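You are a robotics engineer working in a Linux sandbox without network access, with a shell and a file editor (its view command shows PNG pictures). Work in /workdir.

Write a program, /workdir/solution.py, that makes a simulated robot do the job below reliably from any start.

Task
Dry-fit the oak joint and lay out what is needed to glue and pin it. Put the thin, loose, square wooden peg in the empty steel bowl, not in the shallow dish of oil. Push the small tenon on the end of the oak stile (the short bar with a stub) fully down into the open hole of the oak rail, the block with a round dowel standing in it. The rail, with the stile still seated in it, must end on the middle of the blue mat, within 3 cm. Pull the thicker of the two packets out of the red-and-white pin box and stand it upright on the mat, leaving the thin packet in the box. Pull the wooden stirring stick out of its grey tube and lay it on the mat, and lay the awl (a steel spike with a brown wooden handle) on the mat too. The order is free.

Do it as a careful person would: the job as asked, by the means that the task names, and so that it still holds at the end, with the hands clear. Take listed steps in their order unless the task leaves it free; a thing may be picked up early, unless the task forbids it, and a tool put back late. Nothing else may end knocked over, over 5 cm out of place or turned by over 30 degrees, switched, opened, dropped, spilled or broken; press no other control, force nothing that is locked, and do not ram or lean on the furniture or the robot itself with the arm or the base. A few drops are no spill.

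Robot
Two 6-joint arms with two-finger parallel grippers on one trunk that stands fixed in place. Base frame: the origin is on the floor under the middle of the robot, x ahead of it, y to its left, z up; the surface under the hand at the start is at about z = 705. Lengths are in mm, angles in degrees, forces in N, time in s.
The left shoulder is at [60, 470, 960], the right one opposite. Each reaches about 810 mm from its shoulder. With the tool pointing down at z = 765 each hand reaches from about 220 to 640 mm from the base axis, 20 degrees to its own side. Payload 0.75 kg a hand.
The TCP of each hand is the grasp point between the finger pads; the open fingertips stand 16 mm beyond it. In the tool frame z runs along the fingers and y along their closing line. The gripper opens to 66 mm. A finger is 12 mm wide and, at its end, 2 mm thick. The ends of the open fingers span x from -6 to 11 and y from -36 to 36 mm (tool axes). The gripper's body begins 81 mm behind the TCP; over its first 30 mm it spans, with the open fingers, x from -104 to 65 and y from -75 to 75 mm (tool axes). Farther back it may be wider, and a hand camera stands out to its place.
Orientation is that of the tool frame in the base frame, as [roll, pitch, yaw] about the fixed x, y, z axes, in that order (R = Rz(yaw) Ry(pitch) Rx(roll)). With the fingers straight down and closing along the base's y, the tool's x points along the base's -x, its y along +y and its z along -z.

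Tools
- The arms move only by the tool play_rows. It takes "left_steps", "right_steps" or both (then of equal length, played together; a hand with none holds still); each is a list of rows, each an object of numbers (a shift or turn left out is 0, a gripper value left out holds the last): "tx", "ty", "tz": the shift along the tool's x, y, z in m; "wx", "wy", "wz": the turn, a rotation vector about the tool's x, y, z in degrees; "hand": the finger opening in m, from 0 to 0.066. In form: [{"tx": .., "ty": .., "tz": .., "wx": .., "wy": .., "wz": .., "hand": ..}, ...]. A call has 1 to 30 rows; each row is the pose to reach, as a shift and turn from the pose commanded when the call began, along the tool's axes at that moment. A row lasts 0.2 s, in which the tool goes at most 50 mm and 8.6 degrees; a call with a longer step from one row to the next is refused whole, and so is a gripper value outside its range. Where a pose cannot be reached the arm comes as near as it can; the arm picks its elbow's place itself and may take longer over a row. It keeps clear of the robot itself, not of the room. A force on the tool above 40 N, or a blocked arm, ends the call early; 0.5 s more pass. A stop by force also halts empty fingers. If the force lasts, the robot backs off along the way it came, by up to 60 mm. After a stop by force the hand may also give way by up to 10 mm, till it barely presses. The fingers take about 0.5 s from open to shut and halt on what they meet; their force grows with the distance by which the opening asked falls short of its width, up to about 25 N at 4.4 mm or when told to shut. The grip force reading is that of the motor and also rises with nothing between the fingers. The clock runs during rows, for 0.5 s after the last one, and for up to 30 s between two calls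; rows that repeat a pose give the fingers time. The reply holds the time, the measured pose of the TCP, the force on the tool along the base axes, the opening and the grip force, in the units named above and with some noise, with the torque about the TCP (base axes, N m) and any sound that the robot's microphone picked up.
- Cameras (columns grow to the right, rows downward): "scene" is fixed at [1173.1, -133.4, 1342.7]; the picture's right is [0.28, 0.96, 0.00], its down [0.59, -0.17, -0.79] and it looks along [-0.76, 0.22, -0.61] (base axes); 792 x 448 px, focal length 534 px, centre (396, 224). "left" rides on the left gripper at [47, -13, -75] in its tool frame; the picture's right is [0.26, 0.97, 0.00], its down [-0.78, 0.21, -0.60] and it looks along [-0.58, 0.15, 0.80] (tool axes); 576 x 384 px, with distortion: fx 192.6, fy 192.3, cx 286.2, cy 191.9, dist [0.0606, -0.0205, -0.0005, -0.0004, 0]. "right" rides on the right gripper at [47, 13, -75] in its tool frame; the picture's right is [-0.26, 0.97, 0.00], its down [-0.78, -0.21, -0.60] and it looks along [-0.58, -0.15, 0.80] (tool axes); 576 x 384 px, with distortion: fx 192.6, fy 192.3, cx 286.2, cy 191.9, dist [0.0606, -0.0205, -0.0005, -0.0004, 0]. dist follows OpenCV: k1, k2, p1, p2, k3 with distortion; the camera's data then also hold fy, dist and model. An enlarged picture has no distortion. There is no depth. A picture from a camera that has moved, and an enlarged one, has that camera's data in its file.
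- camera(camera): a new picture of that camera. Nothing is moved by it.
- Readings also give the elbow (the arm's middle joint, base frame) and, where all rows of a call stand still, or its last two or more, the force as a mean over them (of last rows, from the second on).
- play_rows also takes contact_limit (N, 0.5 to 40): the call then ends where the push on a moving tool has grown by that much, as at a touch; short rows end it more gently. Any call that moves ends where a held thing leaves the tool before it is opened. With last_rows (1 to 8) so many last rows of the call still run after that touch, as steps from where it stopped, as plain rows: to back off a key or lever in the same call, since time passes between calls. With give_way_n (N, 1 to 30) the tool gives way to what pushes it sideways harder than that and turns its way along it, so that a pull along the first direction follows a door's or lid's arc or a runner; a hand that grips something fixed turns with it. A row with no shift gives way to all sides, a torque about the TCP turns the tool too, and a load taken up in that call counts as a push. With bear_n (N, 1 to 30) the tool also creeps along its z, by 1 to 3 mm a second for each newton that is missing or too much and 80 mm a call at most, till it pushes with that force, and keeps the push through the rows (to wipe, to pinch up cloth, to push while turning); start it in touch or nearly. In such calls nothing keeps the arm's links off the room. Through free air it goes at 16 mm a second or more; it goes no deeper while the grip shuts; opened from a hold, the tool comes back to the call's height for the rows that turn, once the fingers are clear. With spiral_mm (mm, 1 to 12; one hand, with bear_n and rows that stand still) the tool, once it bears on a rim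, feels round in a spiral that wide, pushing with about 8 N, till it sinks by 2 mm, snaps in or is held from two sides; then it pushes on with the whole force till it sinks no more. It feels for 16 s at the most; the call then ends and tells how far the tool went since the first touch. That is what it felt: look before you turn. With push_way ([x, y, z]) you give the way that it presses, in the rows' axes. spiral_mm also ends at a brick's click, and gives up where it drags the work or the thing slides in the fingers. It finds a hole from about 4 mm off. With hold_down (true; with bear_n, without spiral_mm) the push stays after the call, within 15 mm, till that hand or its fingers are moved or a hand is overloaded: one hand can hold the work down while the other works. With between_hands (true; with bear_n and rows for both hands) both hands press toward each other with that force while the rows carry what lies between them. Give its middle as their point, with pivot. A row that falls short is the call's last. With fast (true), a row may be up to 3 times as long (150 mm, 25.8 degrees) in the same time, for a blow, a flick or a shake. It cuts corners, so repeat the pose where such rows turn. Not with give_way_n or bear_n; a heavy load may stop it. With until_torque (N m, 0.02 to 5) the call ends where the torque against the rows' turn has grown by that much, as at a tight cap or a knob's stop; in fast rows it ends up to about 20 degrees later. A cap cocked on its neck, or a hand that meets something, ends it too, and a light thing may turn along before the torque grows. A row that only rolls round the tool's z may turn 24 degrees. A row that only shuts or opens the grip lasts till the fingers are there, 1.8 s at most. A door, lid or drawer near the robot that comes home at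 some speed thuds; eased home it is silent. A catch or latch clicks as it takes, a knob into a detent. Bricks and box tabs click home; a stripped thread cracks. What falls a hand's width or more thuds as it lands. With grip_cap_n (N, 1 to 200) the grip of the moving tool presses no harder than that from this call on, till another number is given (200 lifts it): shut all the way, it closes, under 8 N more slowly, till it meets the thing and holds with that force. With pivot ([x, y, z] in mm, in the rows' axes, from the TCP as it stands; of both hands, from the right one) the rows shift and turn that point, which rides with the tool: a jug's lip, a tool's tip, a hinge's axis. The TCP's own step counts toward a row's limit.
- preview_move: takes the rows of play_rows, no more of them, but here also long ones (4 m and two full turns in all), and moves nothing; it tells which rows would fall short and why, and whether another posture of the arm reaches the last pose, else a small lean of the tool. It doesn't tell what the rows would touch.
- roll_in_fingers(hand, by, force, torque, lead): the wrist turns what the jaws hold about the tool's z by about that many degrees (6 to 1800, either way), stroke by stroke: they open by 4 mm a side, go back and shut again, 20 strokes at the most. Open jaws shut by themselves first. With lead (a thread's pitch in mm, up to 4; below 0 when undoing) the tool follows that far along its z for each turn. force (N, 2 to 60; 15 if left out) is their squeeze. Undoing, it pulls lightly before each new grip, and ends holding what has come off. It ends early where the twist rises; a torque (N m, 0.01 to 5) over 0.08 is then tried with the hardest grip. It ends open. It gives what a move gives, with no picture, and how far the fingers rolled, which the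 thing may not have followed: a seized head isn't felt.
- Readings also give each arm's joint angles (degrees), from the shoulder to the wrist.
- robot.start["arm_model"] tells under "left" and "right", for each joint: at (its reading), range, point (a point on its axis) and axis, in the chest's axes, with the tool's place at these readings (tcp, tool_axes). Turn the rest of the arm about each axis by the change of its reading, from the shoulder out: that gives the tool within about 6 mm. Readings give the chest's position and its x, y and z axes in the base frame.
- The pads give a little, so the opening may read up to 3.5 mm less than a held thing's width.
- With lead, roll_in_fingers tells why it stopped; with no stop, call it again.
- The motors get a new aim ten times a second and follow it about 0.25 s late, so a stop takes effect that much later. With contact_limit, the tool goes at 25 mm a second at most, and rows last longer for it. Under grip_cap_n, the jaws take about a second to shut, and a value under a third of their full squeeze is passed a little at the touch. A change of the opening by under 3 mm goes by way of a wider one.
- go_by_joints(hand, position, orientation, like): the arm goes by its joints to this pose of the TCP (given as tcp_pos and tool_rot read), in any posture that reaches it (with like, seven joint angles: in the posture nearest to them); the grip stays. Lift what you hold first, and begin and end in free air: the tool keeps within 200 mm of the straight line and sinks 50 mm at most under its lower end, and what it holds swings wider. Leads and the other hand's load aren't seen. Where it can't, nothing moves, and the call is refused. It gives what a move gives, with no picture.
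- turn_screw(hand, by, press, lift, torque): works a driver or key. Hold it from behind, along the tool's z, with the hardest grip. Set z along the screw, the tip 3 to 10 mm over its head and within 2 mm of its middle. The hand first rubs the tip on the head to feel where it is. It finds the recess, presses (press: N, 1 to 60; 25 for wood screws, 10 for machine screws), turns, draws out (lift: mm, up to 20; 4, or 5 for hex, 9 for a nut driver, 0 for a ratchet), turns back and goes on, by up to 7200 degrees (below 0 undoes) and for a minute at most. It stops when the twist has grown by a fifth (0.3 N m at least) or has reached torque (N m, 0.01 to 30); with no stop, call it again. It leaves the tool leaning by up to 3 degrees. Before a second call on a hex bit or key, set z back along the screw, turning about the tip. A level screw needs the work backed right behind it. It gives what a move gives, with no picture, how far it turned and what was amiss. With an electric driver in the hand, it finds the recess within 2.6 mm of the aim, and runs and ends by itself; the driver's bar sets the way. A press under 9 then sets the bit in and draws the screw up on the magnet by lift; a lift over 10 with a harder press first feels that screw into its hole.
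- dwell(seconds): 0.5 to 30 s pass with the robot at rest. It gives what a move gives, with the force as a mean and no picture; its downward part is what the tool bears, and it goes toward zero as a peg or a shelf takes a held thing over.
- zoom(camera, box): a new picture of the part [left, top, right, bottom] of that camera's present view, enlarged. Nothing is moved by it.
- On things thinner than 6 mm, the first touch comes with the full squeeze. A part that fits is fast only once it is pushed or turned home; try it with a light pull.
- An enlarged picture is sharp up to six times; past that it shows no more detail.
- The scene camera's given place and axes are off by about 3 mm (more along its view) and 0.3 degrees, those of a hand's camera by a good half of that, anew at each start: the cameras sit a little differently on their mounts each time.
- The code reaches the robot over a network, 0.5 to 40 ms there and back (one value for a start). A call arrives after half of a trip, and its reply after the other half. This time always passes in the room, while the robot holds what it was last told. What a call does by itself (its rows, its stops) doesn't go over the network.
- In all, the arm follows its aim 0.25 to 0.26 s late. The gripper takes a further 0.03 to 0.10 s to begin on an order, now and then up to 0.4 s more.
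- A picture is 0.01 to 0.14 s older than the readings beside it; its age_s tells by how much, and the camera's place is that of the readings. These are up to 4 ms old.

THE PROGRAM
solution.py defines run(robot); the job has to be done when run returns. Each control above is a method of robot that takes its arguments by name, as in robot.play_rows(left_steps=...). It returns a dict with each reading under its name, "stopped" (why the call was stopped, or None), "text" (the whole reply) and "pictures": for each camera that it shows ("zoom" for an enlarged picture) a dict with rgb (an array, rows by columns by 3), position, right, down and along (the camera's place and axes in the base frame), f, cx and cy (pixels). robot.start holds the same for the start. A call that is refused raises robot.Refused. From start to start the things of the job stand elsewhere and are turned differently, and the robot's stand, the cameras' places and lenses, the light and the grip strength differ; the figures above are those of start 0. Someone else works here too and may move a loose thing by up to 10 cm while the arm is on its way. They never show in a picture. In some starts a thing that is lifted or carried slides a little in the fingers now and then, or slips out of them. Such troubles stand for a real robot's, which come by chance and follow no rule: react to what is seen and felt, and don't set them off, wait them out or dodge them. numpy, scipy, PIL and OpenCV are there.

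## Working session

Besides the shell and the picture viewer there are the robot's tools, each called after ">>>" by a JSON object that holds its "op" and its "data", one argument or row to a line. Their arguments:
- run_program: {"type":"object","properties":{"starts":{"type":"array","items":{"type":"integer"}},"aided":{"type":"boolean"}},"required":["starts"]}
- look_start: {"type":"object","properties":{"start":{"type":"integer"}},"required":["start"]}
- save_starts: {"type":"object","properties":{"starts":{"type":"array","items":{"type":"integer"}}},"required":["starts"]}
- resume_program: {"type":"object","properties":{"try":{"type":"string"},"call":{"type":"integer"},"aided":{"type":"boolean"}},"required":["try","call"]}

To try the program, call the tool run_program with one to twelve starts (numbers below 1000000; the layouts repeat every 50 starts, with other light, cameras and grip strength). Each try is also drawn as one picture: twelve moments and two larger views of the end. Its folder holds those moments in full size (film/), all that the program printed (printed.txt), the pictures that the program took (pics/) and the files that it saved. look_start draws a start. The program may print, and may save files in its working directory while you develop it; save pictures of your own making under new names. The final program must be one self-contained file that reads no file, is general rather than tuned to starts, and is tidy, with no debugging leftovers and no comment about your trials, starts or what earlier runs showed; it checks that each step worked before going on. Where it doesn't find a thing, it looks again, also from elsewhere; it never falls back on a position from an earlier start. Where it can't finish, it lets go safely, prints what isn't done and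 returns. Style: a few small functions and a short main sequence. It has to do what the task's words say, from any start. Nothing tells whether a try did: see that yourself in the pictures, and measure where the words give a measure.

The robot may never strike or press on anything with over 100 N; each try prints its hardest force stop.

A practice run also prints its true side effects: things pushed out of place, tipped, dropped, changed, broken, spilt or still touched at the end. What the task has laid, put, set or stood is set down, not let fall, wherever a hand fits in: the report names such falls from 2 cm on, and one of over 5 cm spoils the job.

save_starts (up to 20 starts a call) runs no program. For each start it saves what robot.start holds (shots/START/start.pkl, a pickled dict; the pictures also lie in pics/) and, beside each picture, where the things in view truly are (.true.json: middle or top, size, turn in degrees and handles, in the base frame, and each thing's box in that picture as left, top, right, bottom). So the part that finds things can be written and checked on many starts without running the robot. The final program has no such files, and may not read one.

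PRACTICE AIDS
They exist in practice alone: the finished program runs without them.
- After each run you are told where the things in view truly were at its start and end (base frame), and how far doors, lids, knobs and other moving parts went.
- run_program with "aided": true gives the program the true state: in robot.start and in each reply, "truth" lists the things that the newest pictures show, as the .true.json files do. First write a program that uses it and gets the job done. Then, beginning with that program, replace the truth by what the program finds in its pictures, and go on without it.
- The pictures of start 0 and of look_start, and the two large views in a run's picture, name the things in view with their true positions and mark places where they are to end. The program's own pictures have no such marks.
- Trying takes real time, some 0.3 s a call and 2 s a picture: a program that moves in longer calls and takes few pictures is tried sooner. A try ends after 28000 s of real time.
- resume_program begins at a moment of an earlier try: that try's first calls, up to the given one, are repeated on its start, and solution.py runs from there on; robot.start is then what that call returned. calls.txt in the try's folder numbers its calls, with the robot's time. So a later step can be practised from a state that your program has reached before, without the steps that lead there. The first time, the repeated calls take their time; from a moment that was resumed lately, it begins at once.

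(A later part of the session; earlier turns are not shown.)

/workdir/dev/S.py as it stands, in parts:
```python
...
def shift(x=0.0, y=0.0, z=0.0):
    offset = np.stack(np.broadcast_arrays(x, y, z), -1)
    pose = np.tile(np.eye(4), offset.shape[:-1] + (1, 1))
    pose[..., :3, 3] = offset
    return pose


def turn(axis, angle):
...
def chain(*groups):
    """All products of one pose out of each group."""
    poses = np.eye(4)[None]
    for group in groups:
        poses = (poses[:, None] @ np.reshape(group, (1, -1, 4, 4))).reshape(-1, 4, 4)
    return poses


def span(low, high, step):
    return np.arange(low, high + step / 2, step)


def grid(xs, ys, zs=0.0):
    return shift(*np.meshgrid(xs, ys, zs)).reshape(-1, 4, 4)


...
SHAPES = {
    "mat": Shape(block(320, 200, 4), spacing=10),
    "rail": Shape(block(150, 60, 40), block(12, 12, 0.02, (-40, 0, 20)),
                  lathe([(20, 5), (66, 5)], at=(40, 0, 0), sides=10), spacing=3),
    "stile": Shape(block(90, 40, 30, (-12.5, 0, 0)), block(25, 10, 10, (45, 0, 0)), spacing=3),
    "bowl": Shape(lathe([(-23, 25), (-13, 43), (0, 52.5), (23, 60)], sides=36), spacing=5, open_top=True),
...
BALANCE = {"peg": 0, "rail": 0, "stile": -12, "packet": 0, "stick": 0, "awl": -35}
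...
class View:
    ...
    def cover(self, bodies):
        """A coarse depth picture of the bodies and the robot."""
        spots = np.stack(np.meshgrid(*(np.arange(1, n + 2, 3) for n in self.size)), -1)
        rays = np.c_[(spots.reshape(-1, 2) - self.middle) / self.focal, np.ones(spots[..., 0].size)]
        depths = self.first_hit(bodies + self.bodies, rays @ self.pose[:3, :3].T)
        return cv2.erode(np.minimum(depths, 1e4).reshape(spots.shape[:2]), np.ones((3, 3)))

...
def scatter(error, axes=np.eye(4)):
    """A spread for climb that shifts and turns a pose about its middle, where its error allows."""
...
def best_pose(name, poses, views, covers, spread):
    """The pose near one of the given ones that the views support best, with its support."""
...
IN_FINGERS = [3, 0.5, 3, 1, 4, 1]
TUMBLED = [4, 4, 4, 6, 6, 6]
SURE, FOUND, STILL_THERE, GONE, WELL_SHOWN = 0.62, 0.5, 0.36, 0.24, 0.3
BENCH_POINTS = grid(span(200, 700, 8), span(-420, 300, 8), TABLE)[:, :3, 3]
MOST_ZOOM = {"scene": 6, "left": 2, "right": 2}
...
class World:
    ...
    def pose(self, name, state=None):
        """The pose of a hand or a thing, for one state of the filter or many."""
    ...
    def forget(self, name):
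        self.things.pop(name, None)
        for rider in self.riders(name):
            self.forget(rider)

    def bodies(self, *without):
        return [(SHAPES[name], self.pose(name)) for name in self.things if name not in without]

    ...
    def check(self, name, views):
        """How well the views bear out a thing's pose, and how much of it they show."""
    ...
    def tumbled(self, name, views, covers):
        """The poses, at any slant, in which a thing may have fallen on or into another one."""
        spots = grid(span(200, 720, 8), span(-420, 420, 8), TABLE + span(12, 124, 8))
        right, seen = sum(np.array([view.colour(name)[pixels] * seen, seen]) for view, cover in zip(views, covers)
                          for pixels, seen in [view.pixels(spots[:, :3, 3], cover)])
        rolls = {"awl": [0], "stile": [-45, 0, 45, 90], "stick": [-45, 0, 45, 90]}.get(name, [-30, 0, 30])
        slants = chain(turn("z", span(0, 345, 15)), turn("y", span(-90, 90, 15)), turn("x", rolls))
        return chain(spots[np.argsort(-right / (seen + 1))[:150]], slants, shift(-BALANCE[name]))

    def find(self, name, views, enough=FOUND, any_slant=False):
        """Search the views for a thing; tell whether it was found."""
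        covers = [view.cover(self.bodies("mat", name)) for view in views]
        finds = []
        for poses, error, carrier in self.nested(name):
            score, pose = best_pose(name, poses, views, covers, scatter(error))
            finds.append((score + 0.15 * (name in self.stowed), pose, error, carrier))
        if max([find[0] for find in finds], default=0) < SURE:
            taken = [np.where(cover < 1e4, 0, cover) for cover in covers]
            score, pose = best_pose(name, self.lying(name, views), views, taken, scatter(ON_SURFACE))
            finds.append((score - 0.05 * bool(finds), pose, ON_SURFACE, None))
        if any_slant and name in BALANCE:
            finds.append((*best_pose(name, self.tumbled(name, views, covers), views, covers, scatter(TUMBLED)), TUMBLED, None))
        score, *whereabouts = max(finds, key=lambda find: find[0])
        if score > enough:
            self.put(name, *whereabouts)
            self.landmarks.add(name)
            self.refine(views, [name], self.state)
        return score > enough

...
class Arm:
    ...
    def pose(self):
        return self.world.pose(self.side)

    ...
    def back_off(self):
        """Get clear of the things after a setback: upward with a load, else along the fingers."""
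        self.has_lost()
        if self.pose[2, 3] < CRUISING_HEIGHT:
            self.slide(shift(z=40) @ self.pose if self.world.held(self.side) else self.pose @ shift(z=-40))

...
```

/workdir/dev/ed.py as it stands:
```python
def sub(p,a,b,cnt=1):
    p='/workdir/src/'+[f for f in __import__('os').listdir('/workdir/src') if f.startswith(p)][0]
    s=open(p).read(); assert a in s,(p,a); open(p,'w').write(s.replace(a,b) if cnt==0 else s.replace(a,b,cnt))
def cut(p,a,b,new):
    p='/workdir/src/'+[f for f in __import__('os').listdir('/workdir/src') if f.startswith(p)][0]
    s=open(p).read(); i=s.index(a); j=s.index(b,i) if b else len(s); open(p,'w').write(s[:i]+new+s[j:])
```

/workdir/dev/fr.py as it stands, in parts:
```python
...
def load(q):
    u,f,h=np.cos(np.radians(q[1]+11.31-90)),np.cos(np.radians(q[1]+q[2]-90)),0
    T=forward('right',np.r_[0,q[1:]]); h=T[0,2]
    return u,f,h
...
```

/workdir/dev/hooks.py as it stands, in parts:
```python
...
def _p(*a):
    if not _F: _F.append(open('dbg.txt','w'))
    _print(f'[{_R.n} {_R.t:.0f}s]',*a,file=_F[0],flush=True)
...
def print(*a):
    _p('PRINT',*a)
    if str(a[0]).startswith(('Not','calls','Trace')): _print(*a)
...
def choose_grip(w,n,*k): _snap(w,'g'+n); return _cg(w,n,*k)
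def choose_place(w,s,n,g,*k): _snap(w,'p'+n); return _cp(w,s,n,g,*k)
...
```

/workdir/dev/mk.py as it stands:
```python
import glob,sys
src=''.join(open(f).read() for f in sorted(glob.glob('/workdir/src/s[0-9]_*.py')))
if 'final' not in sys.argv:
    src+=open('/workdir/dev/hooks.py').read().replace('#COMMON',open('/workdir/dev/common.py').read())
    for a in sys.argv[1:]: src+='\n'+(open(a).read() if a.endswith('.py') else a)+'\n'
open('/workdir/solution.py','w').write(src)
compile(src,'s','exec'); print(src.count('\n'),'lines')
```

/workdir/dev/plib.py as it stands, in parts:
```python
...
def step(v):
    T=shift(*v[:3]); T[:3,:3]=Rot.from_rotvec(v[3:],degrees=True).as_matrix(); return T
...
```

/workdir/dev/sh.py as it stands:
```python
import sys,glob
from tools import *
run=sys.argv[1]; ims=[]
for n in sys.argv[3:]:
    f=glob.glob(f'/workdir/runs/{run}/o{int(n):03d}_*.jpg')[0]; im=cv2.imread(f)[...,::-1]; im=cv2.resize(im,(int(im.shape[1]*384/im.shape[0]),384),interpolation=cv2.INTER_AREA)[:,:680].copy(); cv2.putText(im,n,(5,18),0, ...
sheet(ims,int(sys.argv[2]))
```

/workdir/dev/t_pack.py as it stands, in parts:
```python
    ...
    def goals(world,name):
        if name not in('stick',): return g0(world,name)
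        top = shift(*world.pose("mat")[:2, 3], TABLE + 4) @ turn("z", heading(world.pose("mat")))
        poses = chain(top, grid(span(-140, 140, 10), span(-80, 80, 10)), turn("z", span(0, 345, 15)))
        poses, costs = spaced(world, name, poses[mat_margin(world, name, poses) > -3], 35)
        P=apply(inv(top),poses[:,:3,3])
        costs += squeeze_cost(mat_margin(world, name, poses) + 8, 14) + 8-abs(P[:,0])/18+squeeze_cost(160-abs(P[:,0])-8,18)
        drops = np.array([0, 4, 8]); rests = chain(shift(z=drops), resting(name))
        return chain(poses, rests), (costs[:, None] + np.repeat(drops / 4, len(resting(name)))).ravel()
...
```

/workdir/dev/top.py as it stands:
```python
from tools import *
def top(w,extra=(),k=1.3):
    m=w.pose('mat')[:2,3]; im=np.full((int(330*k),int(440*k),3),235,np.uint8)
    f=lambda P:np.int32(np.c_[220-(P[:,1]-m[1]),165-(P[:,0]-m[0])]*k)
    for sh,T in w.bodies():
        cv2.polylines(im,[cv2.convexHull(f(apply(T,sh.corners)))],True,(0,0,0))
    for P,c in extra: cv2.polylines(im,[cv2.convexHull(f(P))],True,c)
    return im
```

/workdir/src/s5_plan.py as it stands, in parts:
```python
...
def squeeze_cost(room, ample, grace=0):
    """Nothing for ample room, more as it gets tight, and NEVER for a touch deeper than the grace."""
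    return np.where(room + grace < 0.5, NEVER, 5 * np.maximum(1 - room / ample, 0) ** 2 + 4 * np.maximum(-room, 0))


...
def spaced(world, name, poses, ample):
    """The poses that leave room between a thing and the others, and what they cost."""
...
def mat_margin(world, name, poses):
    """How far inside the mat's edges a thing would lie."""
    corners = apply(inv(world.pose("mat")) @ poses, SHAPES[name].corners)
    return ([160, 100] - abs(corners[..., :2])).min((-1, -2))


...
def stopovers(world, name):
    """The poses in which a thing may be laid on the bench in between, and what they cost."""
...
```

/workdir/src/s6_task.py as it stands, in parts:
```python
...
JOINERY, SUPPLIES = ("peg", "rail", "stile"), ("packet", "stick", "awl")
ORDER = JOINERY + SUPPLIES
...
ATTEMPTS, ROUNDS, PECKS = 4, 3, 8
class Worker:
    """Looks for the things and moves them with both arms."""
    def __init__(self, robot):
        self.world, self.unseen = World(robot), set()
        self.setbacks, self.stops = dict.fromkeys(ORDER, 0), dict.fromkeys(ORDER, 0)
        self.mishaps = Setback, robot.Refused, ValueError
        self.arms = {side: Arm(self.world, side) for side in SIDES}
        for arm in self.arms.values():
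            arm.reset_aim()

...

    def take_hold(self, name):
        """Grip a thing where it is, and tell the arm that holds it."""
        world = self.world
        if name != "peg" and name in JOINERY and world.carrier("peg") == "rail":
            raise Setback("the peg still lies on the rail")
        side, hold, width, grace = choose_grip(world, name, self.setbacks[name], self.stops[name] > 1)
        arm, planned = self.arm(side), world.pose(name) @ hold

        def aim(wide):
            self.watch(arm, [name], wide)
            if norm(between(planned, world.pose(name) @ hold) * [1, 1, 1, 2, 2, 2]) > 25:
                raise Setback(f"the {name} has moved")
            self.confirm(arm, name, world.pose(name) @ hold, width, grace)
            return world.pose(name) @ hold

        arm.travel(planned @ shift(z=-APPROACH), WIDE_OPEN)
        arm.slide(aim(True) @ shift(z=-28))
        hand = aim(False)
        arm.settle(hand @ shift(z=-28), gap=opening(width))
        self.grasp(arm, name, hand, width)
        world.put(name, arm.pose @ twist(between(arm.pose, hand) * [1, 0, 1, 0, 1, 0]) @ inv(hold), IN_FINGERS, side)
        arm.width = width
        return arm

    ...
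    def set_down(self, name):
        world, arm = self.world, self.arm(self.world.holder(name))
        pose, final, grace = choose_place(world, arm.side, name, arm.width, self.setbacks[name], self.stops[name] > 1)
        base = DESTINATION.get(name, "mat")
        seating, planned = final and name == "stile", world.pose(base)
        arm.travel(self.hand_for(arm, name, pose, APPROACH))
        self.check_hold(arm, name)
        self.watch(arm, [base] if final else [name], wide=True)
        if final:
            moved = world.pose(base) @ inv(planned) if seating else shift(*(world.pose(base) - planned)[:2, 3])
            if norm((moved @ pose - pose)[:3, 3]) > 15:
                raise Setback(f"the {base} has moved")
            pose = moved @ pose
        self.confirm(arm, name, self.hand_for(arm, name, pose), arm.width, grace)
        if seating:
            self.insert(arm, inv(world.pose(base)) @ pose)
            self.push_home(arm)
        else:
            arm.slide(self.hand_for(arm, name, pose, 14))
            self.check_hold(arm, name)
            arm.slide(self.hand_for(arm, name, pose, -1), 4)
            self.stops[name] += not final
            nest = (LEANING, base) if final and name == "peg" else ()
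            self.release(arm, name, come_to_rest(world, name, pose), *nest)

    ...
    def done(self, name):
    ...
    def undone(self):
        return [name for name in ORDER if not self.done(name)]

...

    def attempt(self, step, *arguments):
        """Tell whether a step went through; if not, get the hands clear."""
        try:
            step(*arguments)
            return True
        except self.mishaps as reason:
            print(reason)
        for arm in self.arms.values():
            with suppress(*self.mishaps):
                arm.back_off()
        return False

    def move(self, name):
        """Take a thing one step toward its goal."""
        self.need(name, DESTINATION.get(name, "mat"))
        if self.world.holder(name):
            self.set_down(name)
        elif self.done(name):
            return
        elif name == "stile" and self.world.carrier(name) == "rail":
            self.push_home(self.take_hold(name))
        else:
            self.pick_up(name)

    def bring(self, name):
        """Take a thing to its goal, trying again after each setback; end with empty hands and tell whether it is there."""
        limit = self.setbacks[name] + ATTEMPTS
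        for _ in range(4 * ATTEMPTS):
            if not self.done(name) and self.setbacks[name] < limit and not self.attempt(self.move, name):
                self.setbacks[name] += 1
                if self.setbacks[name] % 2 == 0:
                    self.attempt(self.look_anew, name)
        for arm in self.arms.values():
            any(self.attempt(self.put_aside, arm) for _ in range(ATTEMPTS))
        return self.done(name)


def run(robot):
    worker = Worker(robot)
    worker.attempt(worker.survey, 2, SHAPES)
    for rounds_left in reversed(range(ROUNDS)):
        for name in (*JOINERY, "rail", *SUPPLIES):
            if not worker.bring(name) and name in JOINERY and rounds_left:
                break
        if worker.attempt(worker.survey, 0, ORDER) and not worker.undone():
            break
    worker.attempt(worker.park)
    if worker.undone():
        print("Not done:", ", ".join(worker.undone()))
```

View /workdir/pics/z.png

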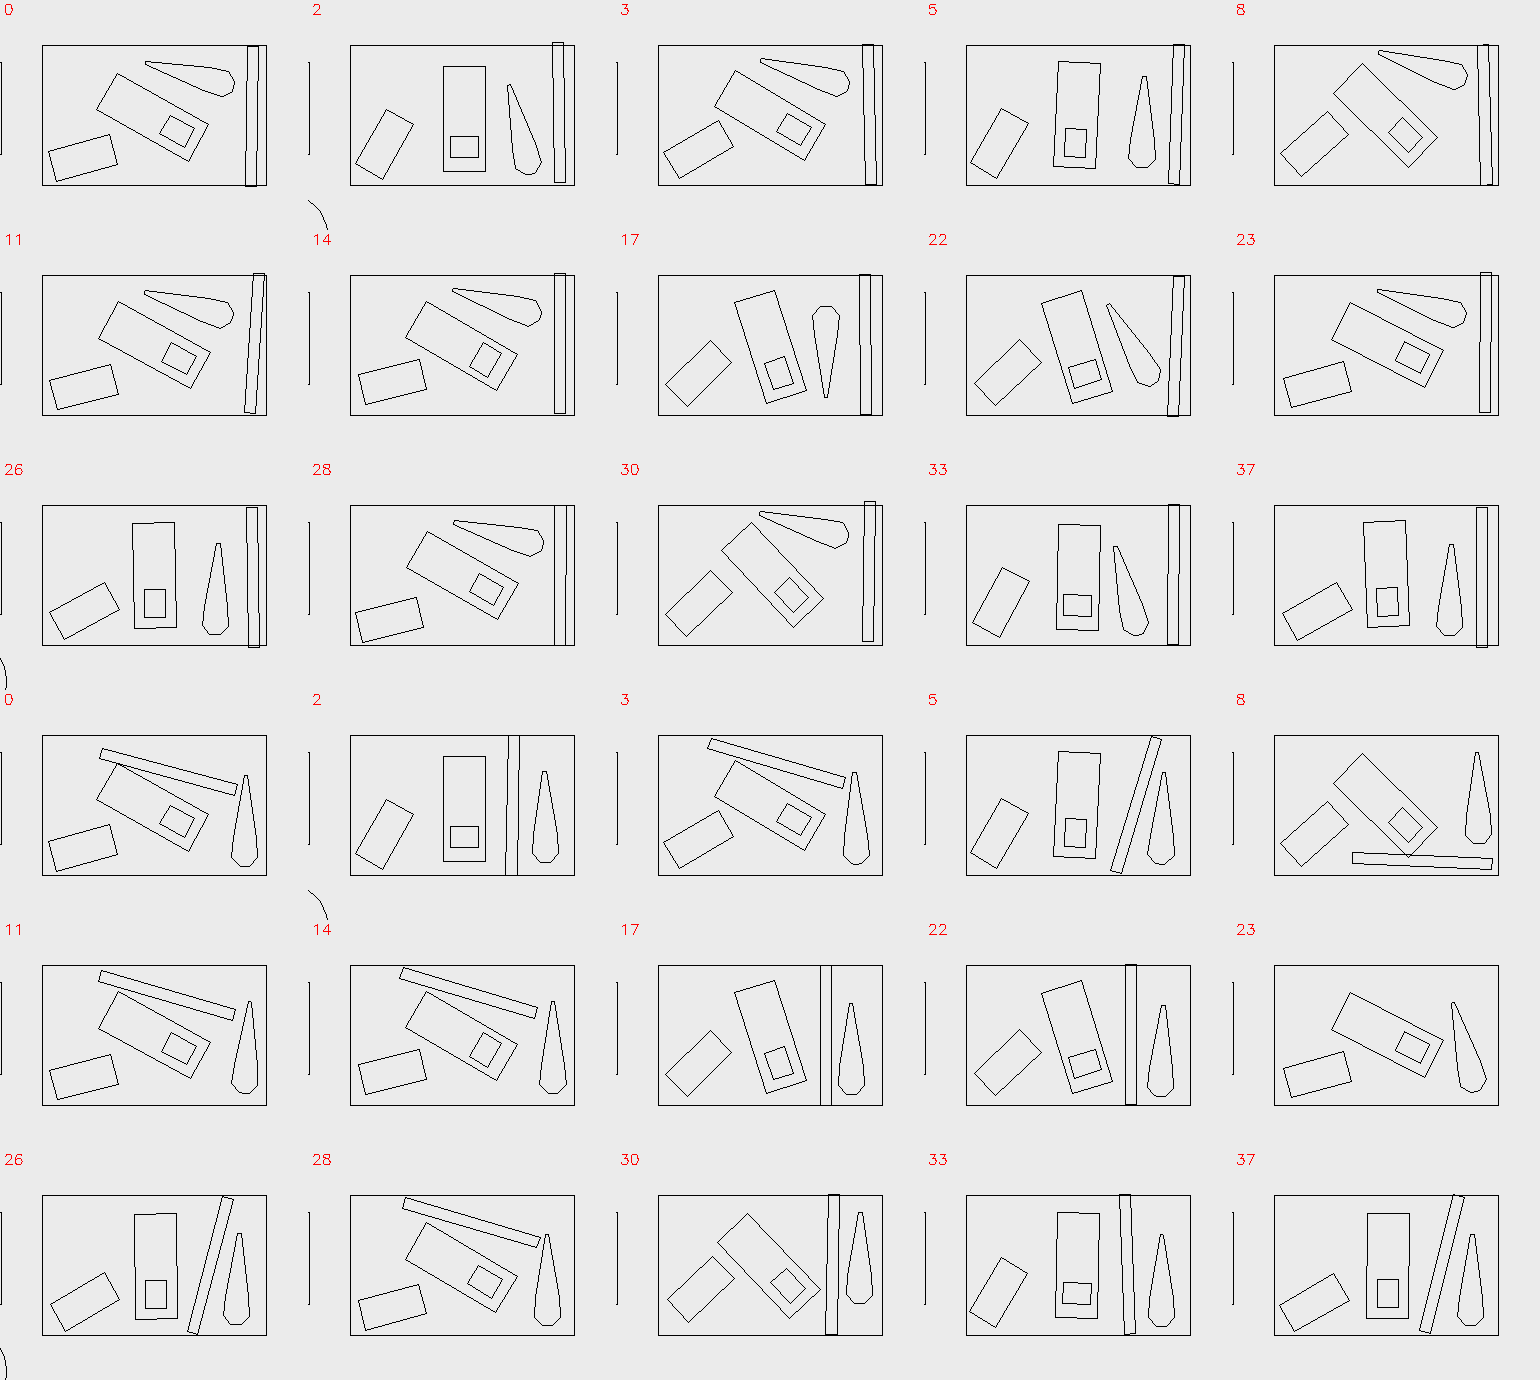

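```bash
cd /workdir/dev; export OMP_NUM_THREADS=1 OPENBLAS_NUM_THREADS=1; cat > e_tmp.py <<'E'
from ed import *
cut('s5','    poses = chain(top, grid(span(-140','    rests = chain(shift(z=drops)','''    # The stick is as long as the mat is deep; it goes along the edge, to leave room for the awl.
    overhang, inward_cost, drops = (10, 0.07, span(0, 8, 4)) if name == "stick" else (0, 0.025, np.zeros(1))
    poses = chain(top, grid(span(-135, 135, 9), span(-80, 80, 10)), yaws)
    poses, costs = spaced(world, name, poses[mat_margin(world, name, poses) + overhang > 4], 35)
    costs += 2 * squeeze_cost(mat_margin(world, name, poses) + overhang + 4, 20)
    costs += inward_cost * (160 - norm((poses - top)[:, :2, 3], axis=1))
''')
E
python3 e_tmp.py; grep -c . /dev/null; tail -8 ../runs/023_start50/dbg.txt | sed 's/  */ /g' | cut -c1-200; python3 sh.py 023_start50 3 445 447 448 454
L="1 4 6 7 9 10 12 13 15 16 18 19 20 21 24"; M="25 27 29 31 32 34 35 36 38 39 0 2 8 22 23"; (python3 t_pack.py A $L > /tmp/pA.txt &  python3 t_pack.py D $M > /tmp/pD.txt; wait); cat /tmp/pA.txt /tmp/pD.txt
```

```text
0
[450 865s] travel right miss [0.2 0.3 0. ] [ 0. 0. -0.1] at [ 150.2 -249.7 1040. ] lead [ 0.2 -1.4 0.1 -0. 0.3 0.2] F [5.2, 11.6, 3.3] 
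[455 866s] look 452 scene f1143 4.4s mat:0.92/0.24[ 0.3 0.6 -0.2] bowl:0.93/1.00[ 0.2 0.9 -0.6] box:0.73/0.41 thin :0.86/0.48 peg:0.69/1.00[-0. 0.8 0.3] rail:0.79/0.28[0.3 0.9 0.5] stile:0.64/0.86[0.3
[455 866s] look 453 scene f1195 4.4s bowl:0.92/1.00[ 0.2 0.9 -0.6] box:0.67/0.38 thin :0.85/0.23 tube:0.84/1.00[-0.4 0.8 -0. ] peg:0.70/1.00[-0. 0.8 0.3] packe:0.93/0.52[0.1 0.3 0.1]
[455 866s] look 454 scene f1072 4.4s mat:0.92/0.88[ 0.3 0.6 -0.2] box:0.71/0.76 thin :0.75/0.66 rail:0.79/0.86[0.3 0.9 0.5] stile:0.66/0.86[0.3 0.2 0.7] packe:0.90/1.00[0.1 0.3 0.1] stick:0.82/1.00[-0
[455 866s] look 455 scene f960 4.4s mat:0.87/0.40[ 0.3 0.6 -0.2] bowl:0.87/0.58[ 0.2 0.9 -0.6] box:0.72/1.00 thin :0.74/0.63 tube:0.88/0.37[-0.4 0.8 -0. ] peg:0.51/0.63[-0. 0.8 0.3] rail:0.83/0.33[0.3
[455 866s] best awl 0.42 [ 604.9 -285.8 724.1] -168 1.6s [-1.1 5.2 3.1]
[455 866s] track awl 0.48/1.05 [ 604.4 -286.7 724.1] [-1.6 4.3 3.1] 2.0s
[455 866s] PRINT calls 455 sim 865.5 cpu 415
1: | stick 1 w16 lean 0>-0 room 8 margin 0 pc 0.8 | awl 1 w37 lean 20>54 room 7 margin 21 pc 3.0 11s
4: | stick 1 w16 lean 15>-0 room 23 margin 0 pc 2.6 | awl 1 w37 lean 20>36 room 3 margin 15 pc 1.4 15s
6: | stick 1 w16 lean 0>-0 room 30 margin 0 pc 1.3 | awl 1 w37 lean 8>65 room 10 margin 15 pc 0.9 7s
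7: | stick 1 w16 lean 0>-0 room 9 margin 0 pc 0.8 | awl 1 w37 lean 27>61 room 9 margin 21 pc 2.8 8s
9: | stick 1 w16 lean 0>15 room 10 margin 0 pc 1.1 | awl 1 w37 lean 13>33 room 5 margin 5 pc 2.7 9s
10: | stick 1 w16 lean 15>-0 room 25 margin 0 pc 2.6 | awl 1 w37 lean 26>30 room 7 margin 33 pc 1.8 13s
12: | stick 1 w16 lean 0>15 room 10 margin 0 pc 1.1 | awl 1 w37 lean 34>64 room 2 margin 11 pc 5.1 9s
13: | stick 1 w16 lean 8>-15 room 13 margin 0 pc 1.9 | awl 1 w37 lean 27>61 room 7 margin 21 pc 2.8 10s
15: | stick 1 w16 lean 0>-0 room 17 margin 0 pc 1.2 | awl 0 w37 lean 25>-28 room 1 margin 11 pc 5.2 11s
16: | stick 1 w16 lean 15>-0 room 22 margin 0 pc 2.6 | awl 1 w37 lean 26>30 room 7 margin 33 pc 1.8 12s
18: | stick 1 w16 lean 15>-0 room 25 margin 0 pc 2.6 | awl 1 w37 lean 20>36 room 6 margin 15 pc 1.4 10s
19: | stick 1 w16 lean 8>-15 room 12 margin 0 pc 1.9 | awl 1 w37 lean 27>61 room 8 margin 21 pc 2.8 9s
20: | stick 1 w16 lean 8>-15 room 11 margin 0 pc 1.9 | awl 1 w37 lean 27>61 room 6 margin 21 pc 2.8 8s
21: | stick 1 w16 lean 15>-0 room 30 margin 0 pc 1.8 | awl 1 w37 lean 18>15 room 9 margin 15 pc 1.2 9s
24: | stick 1 w16 lean 15>-0 room 30 margin 0 pc 1.8 | awl 1 w37 lean 20>36 room 11 margin 15 pc 1.3 7s
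25: | stick 1 w16 lean 0>-0 room 8 margin 0 pc 0.8 | awl 1 w37 lean 27>61 room 8 margin 21 pc 2.8 11s
27: | stick 1 w16 lean 8>-15 room 14 margin 0 pc 1.9 | awl 1 w37 lean 27>61 room 10 margin 21 pc 3.0 8s
29: | stick 1 w16 lean 0>-0 room 8 margin 0 pc 0.8 | awl 1 w37 lean 18>38 room 9 margin 11 pc 3.1 10s
31: | stick 1 w16 lean 0>-0 room 9 margin 0 pc 0.8 | awl 1 w37 lean 18>38 room 11 margin 11 pc 3.1 9s
32: | stick 1 w16 lean 8>-0 room 10 margin 0 pc 1.0 | awl 1 w37 lean 27>61 room 8 margin 21 pc 3.3 9s
34: | stick 1 w16 lean 0>-0 room 8 margin 0 pc 0.8 | awl 1 w37 lean 20>54 room 6 margin 21 pc 2.4 8s
35: | stick 1 w16 lean 15>-0 room 30 margin 0 pc 1.8 | awl 1 w37 lean 20>36 room 9 margin 15 pc 1.3 8s
36: | stick 1 w16 lean 8>-15 room 15 margin 0 pc 1.9 | awl 1 w37 lean 27>61 room 7 margin 21 pc 3.1 7s
38: | stick 1 w16 lean 0>-0 room 8 margin 0 pc 0.8 | awl 1 w37 lean 20>54 room 7 margin 21 pc 3.0 8s
39: | stick 1 w16 lean 0>-0 room 25 margin 0 pc 1.0 | awl 1 w37 lean 4>-0 room 9 margin 15 pc 3.4 10s
0: | stick 1 w16 lean 8>-15 room 13 margin 0 pc 1.9 | awl 1 w37 lean 27>61 room 8 margin 21 pc 2.8 8s
2: | stick 1 w16 lean 15>-0 room 30 margin 0 pc 1.8 | awl 1 w37 lean 8>65 room 8 margin 15 pc 1.5 7s
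8: | stick 1 w16 lean 8>-0 room 12 margin 0 pc 0.9 | awl 1 w37 lean 13>108 room 11 margin 11 pc 2.6 10s
22: | stick 1 w16 lean 15>-0 room 27 margin 0 pc 2.6 | awl 1 w37 lean 27>44 room 4 margin 33 pc 1.9 13s
23: | stick 1 w16 lean 0>-0 room 8 margin 0 pc 0.8 | awl 1 w37 lean 20>54 room 4 margin 21 pc 3.0 9sTraceback (most recent call last):
  File "/workdir/dev/sh.py", line 5, in <module>
    f=glob.glob(f'/workdir/runs/{run}/o{int(n):03d}_*.jpg')[0]; im=cv2.imread(f)[...,::-1]; im=cv2.resize(im,(int(im.shape[1]*384/im.shape[0]),384),interpolation=cv2.INTER_AREA)[:,:680].copy(); cv2.putText(im,n,(5,18),0,.6,(255,0,0),2); ims.append(im)
      ~~~~~~~~~~~~~~~~~~~~~~~~~~~~~~~~~~~~~~~~~~~~~~~~~~~~~^^^
IndexError: list index out of range
```

View /workdir/pics/z.png

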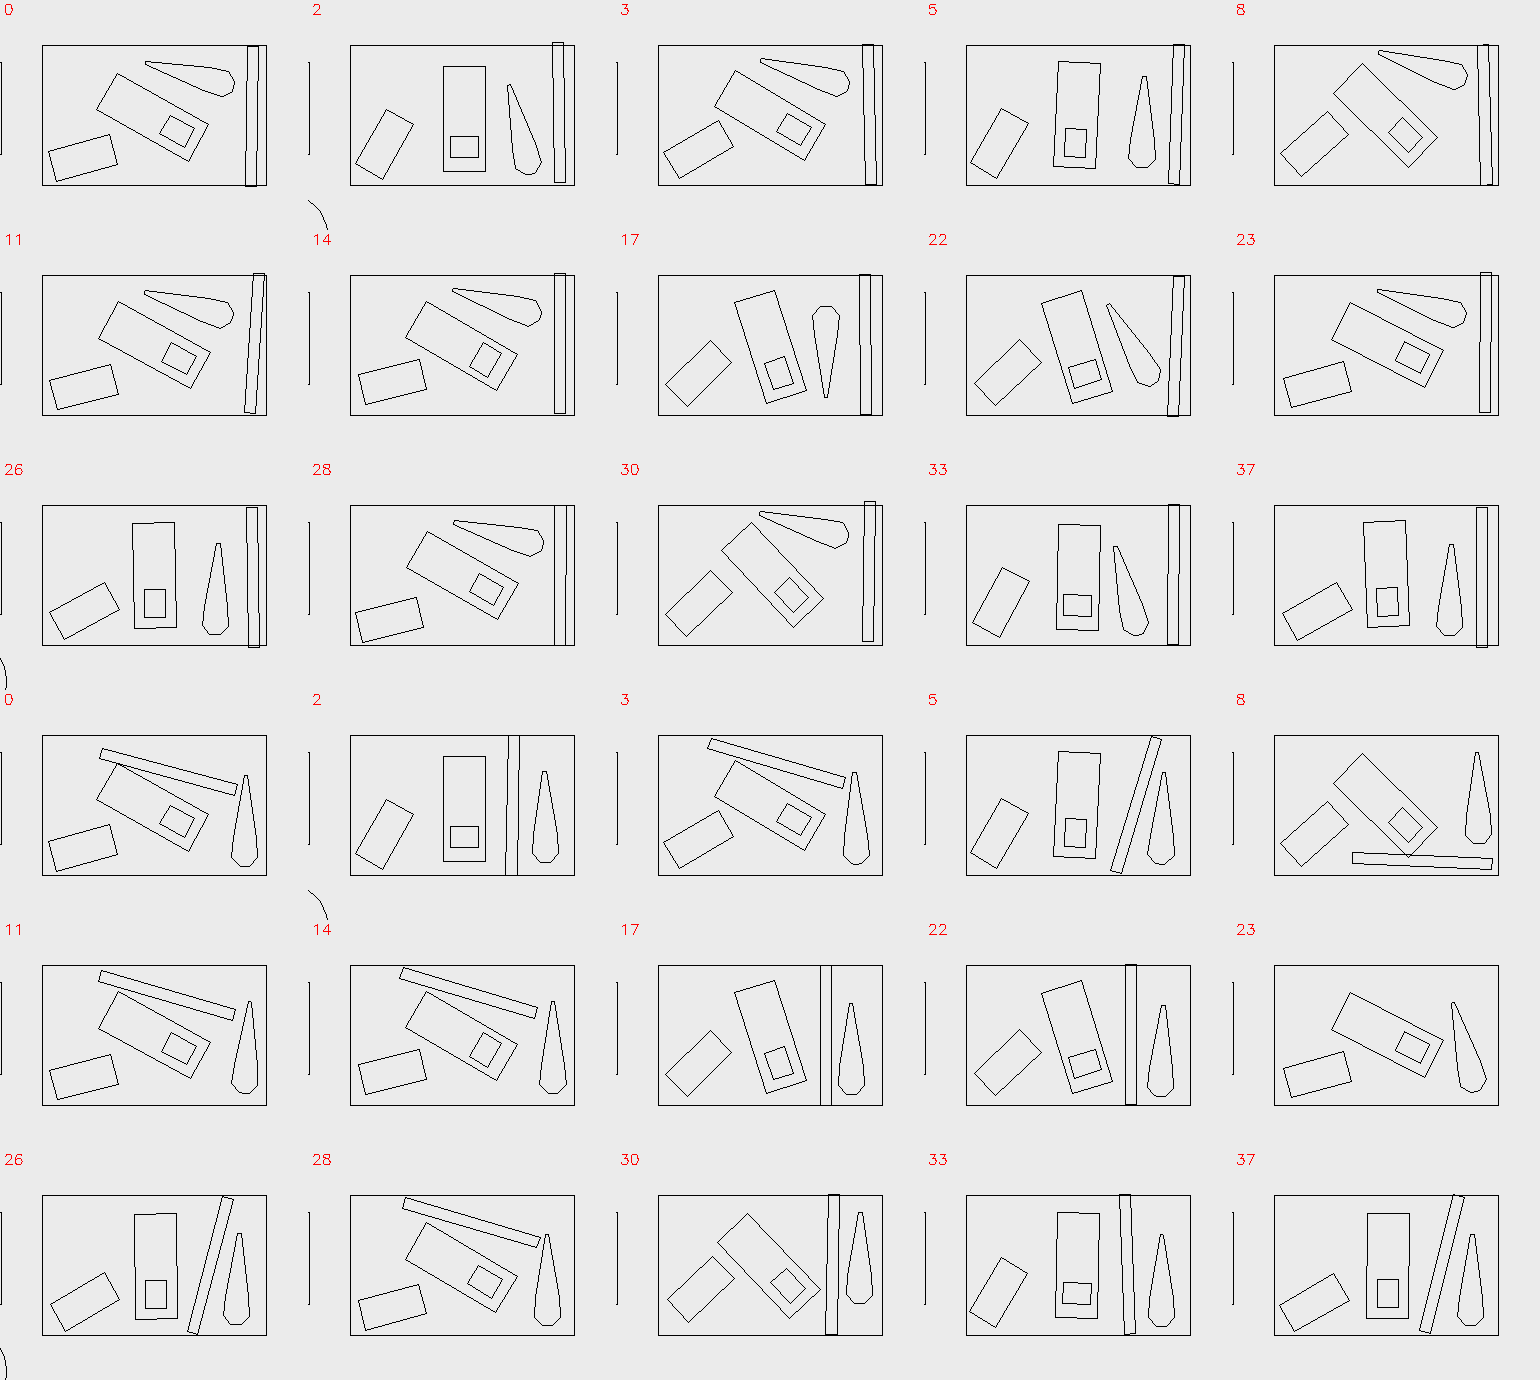

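```bash
cd /workdir/dev; export OMP_NUM_THREADS=1 OPENBLAS_NUM_THREADS=1; N=$(ls ../runs/023_start50/o4[34]*.jpg | sed 's/.*\/o//; s/_.*//' | tail -4); echo $N; python3 sh.py 023_start50 2 $N && echo ok; python3 - <<'E'
import pickle
L=pickle.load(open('/workdir/runs/023_start50/log.pkl','rb')); last=None
for n,k,kw,r in L:
    for t in r.get('truth') or []:
        if 'awl' in t['name'] and n>370 and t!=last: print(n,t['centre'],t['yaw'],t['tilt'],t['foot_top_z']); last=t
E
```

```text
441 442 447 448
ok
371 [711.0, 263.0, 725.0] -164.0 2 [704.0, 746.0]
373 [712.0, 262.0, 725.0] -164.0 2 [704.0, 746.0]
374 [710.0, 262.0, 774.0] -164.0 2 [753.0, 795.0]
375 [715.0, 256.0, 722.0] -163.0 63 [695.0, 749.0]
394 [715.0, 255.0, 722.0] -164.0 63 [695.0, 749.0]
395 [712.0, 254.0, 770.0] -164.0 63 [743.0, 797.0]
396 [712.0, 254.0, 770.0] -163.0 63 [743.0, 797.0]
398 [424.0, -98.0, 869.0] -162.0 76 [843.0, 895.0]
399 [321.0, -149.0, 770.0] -149.0 77 [741.0, 800.0]
402 [321.0, -148.0, 769.0] -148.0 77 [739.0, 798.0]
405 [325.0, -151.0, 734.0] -152.0 77 [705.0, 763.0]
407 [325.0, -151.0, 733.0] -151.0 77 [705.0, 762.0]
408 [324.0, -150.0, 721.0] -163.0 77 [696.0, 747.0]
409 [326.0, -151.0, 721.0] -156.0 81 [695.0, 746.0]
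429 [325.0, -150.0, 721.0] -158.0 79 [695.0, 746.0]
430 [325.0, -151.0, 771.0] -157.0 79 [745.0, 797.0]
432 [324.0, -151.0, 771.0] -157.0 79 [745.0, 797.0]
433 [581.0, -300.0, 825.0] 145.0 80 [795.0, 856.0]
434 [601.0, -292.0, 776.0] 146.0 80 [745.0, 807.0]
437 [602.0, -291.0, 776.0] 147.0 80 [745.0, 807.0]
440 [603.0, -292.0, 734.0] 152.0 79 [700.0, 768.0]
443 [605.0, -291.0, 723.0] 144.0 79 [692.0, 753.0]
444 [606.0, -291.0, 725.0] 127.0 81 [699.0, 750.0]
```

View /workdir/pics/z.png

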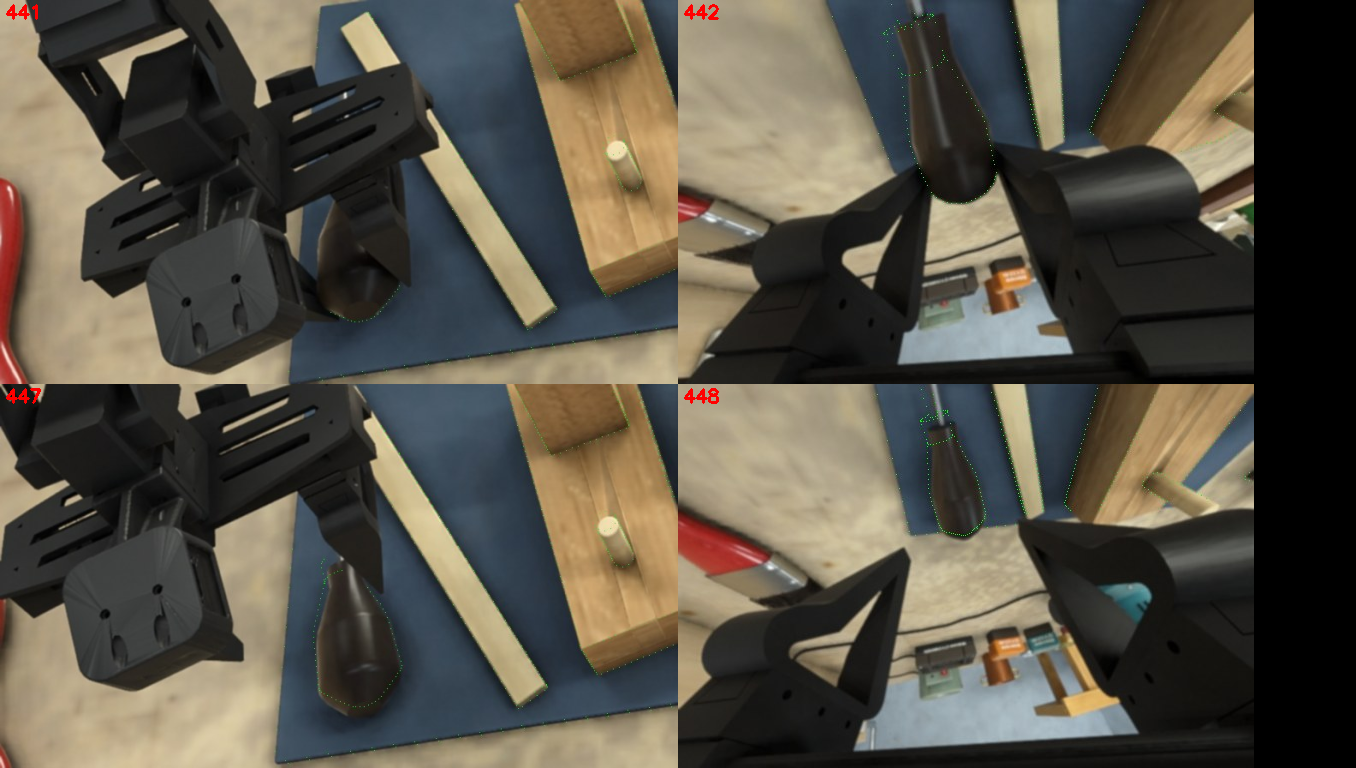

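```bash
cd /workdir/dev; export OMP_NUM_THREADS=1 OPENBLAS_NUM_THREADS=1; cat > d34.py <<'E'
from tools import *
w,V=pickle.load(open('/tmp/d31.pkl','rb'))
for n in sys.argv[1:] if (sys:=__import__('sys')) else ():
    T=w.pose(n); keep=w.things.pop(n); t=time.time()
    C=[v.cover(w.bodies('mat',n)) for v in V]
    s,p=best_pose(n,w.tumbled(n,V,C),V,C,scatter(TUMBLED)); w.things[n]=keep
    print(n,round(s,2),'true',round(w.check(n,V)[0],2),(p-T)[:3,3],'axis',np.degrees(np.arccos(min(1,abs(p[:3,0]@T[:3,0])))).round(),f'{time.time()-t:.0f}s',flush=True)
E
python3 d34.py peg stile & python3 d34.py stick packet; wait
```

```text
peg 0.6 true 0.68 [ 278.6 -350.6   -4.3] axis 44.0 10s
stick 0.74 true 0.77 [-1.  -1.7  3.3] axis 0.0 13s
stile 0.61 true 0.63 [-1.2 -1.  -2.1] axis 1.0 14s
packet 0.69 true 0.84 [-0.5 -0.7  0.7] axis 90.0 11s
```

```bash
cd /workdir/dev; export OMP_NUM_THREADS=1 OPENBLAS_NUM_THREADS=1; cat > e_tmp.py <<'E'
from ed import *
sub('s3','''TUMBLED = [4, 4, 4, 6, 6, 6]
''','''TUMBLED = [4, 4, 4, 6, 6, 6]
MOST_SLANT = {"rail": (45, 30), "packet": (45, 30), "stile": (90, 90), "stick": (90, 90), "awl": (90, 0)}
''')
cut('s3','        rolls = {"awl": [0]','        return chain(spots[np.argsort(-right','''        pitch, roll = MOST_SLANT[name]
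        slants = chain(turn("z", span(0, 345, 15)), turn("y", span(-pitch, pitch, 15)), turn("x", span(-roll, roll, 30)))
''')
sub('s3','''        if any_slant and name in BALANCE:
            finds.append((*best_pose(name, self.tumbled(name, views, covers), views, covers, scatter(TUMBLED)), TUMBLED, None))
''','''        if any_slant and name in MOST_SLANT:
            score, pose = best_pose(name, self.tumbled(name, views, covers), views, covers, scatter(TUMBLED))
            finds.append((score - 0.05, pose, TUMBLED, None))
''')
sub('s6','''        self.setbacks, self.stops = dict.fromkeys(ORDER, 0), dict.fromkeys(ORDER, 0)
''','''        self.setbacks, self.stops = {name: [] for name in ORDER}, dict.fromkeys(ORDER, 0)
''')
sub('s6','''choose_grip(world, name, self.setbacks[name], self.stops[name] > 1)''','choose_grip(world, name, *self.mood(name))')
sub('s6','''choose_place(world, arm.side, name, arm.width, self.setbacks[name], self.stops[name] > 1)''','choose_place(world, arm.side, name, arm.width, *self.mood(name))')
sub('s6','''    def take_hold(self, name):''','''    def mood(self, name):
        """How much to vary the choices for a thing, and whether it has had enough stopovers."""
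        return len(self.setbacks[name]), self.stops[name] > 1

    def take_hold(self, name):''')
cut('s6','    def attempt(','    def move(','''    def failure(self, step, *arguments):
        """Try a step. If it fails, get the hands clear and tell why."""
        try:
            step(*arguments)
            return None
        except self.mishaps as mishap:
            for arm in self.arms.values():
                with suppress(*self.mishaps):
                    arm.back_off()
            return mishap

''')
cut('s6','    def bring(',None,'''    def bring(self, name):
        """Take a thing to its goal, trying again after each setback; end with empty hands and tell whether it is there."""
        setbacks = self.setbacks[name]
        limit = len(setbacks) + ATTEMPTS
        for _ in range(4 * ATTEMPTS):
            if not self.done(name) and len(setbacks) < limit and (mishap := self.failure(self.move, name)):
                setbacks.append(str(mishap))
                if len(setbacks) % 2 == 0:
                    self.failure(self.look_anew, name)
        for arm, _ in product(self.arms.values(), range(ATTEMPTS)):
            self.failure(self.put_aside, arm)
        return self.done(name)


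def run(robot):
    worker = Worker(robot)
    worker.failure(worker.survey, 2, SHAPES)
    for rounds_left in reversed(range(ROUNDS)):
        for name in (*JOINERY, "rail", *SUPPLIES):
            if not worker.bring(name) and name in JOINERY and rounds_left:
                break
        if not worker.failure(worker.survey, 0, ORDER) and not worker.undone():
            break
    worker.failure(worker.park)
    for name in worker.undone():
        print(f"Not done: the {name} is not in its place", *worker.setbacks[name][-1:], sep="; ")
''')
E
python3 e_tmp.py; cat >> hooks.py <<'E'
_fl=Worker.failure
def _failure(s,step,*a):
    def st(*a):
        try: step(*a)
        except s.mishaps as e: _p('PRINT',e,'' if isinstance(e,Setback) else _tb.format_exc()); raise
    return _fl(s,st,*a)
Worker.failure=_failure
E
python3 mk.py; python3 -c "
from tools import *
w,V=pickle.load(open('/tmp/d31.pkl','rb')); T=w.pose('packet'); w.forget('packet'); w.lying=lambda n,v: shift(300,300,750)[None]; print(w.find('packet',V,any_slant=True),(w.pose('packet')-T)[:3,3],w.pose('packet')[2,2],w.things['packet'][2])"
```

```text
1670 lines
True [ 0.2 -0.   2.3] 0.9999992287323777 [4, 4, 4, 6, 6, 6]
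```

```bash
cd /workdir; ls; ls dev runs | head -100; wc -l src/*.py solution.py
```

```text
dev
pics
runs
shots
solution.py
src
start0
summ.py
summ2.py
dev:
S.py
a1.py
a2.py
a3.py
a4.py
a5.py
a6.py
a7.py
b1.py
b2.py
b3.py
c1.py
c2.py
c3.py
c4.py
c5.py
c6.py
c7.py
c8.py
col.py
common.py
d1.py
d10.py
d11.py
d12.py
d13.py
d14.py
d15.py
d16.py
d17.py
d18.py
d19.py
d2.py
d20.py
d21.py
d22.py
d23.py
d24.py
d25.py
d26.py
d27.py
d28.py
d29.py
d3.py
d30.py
d31.py
d32.py
d33.py
d34.py
d4.py
d5.py
d6.py
d7.py
d8.py
d9.py
e1.py
e1p.py
e1q.py
e_tmp.py
ed.py
fr.py
g1.py
health.py
hooks.py
lg.py
lgx.sh
mk.py
p1.py
p2.py
p3.py
p4.py
plib.py
resume.py
sh.py
slip.py
src_bak1
src_bak2
src_bak3
src_bak4
sumplan.py
t_pack.py
t_plan.py
tools.py
top.py
vis0.py

runs:
003_start0
004_start0
005_start1
006_start0
007_start1
007_start13
007_start18
007_start19
007_start2
007_start3
007_start32
007_start6
   244 src/s1_geometry.py
   210 src/s2_vision.py
   407 src/s3_world.py
   176 src/s4_motion.py
   243 src/s5_plan.py
   290 src/s6_task.py
  1670 solution.py
  3240 total
```

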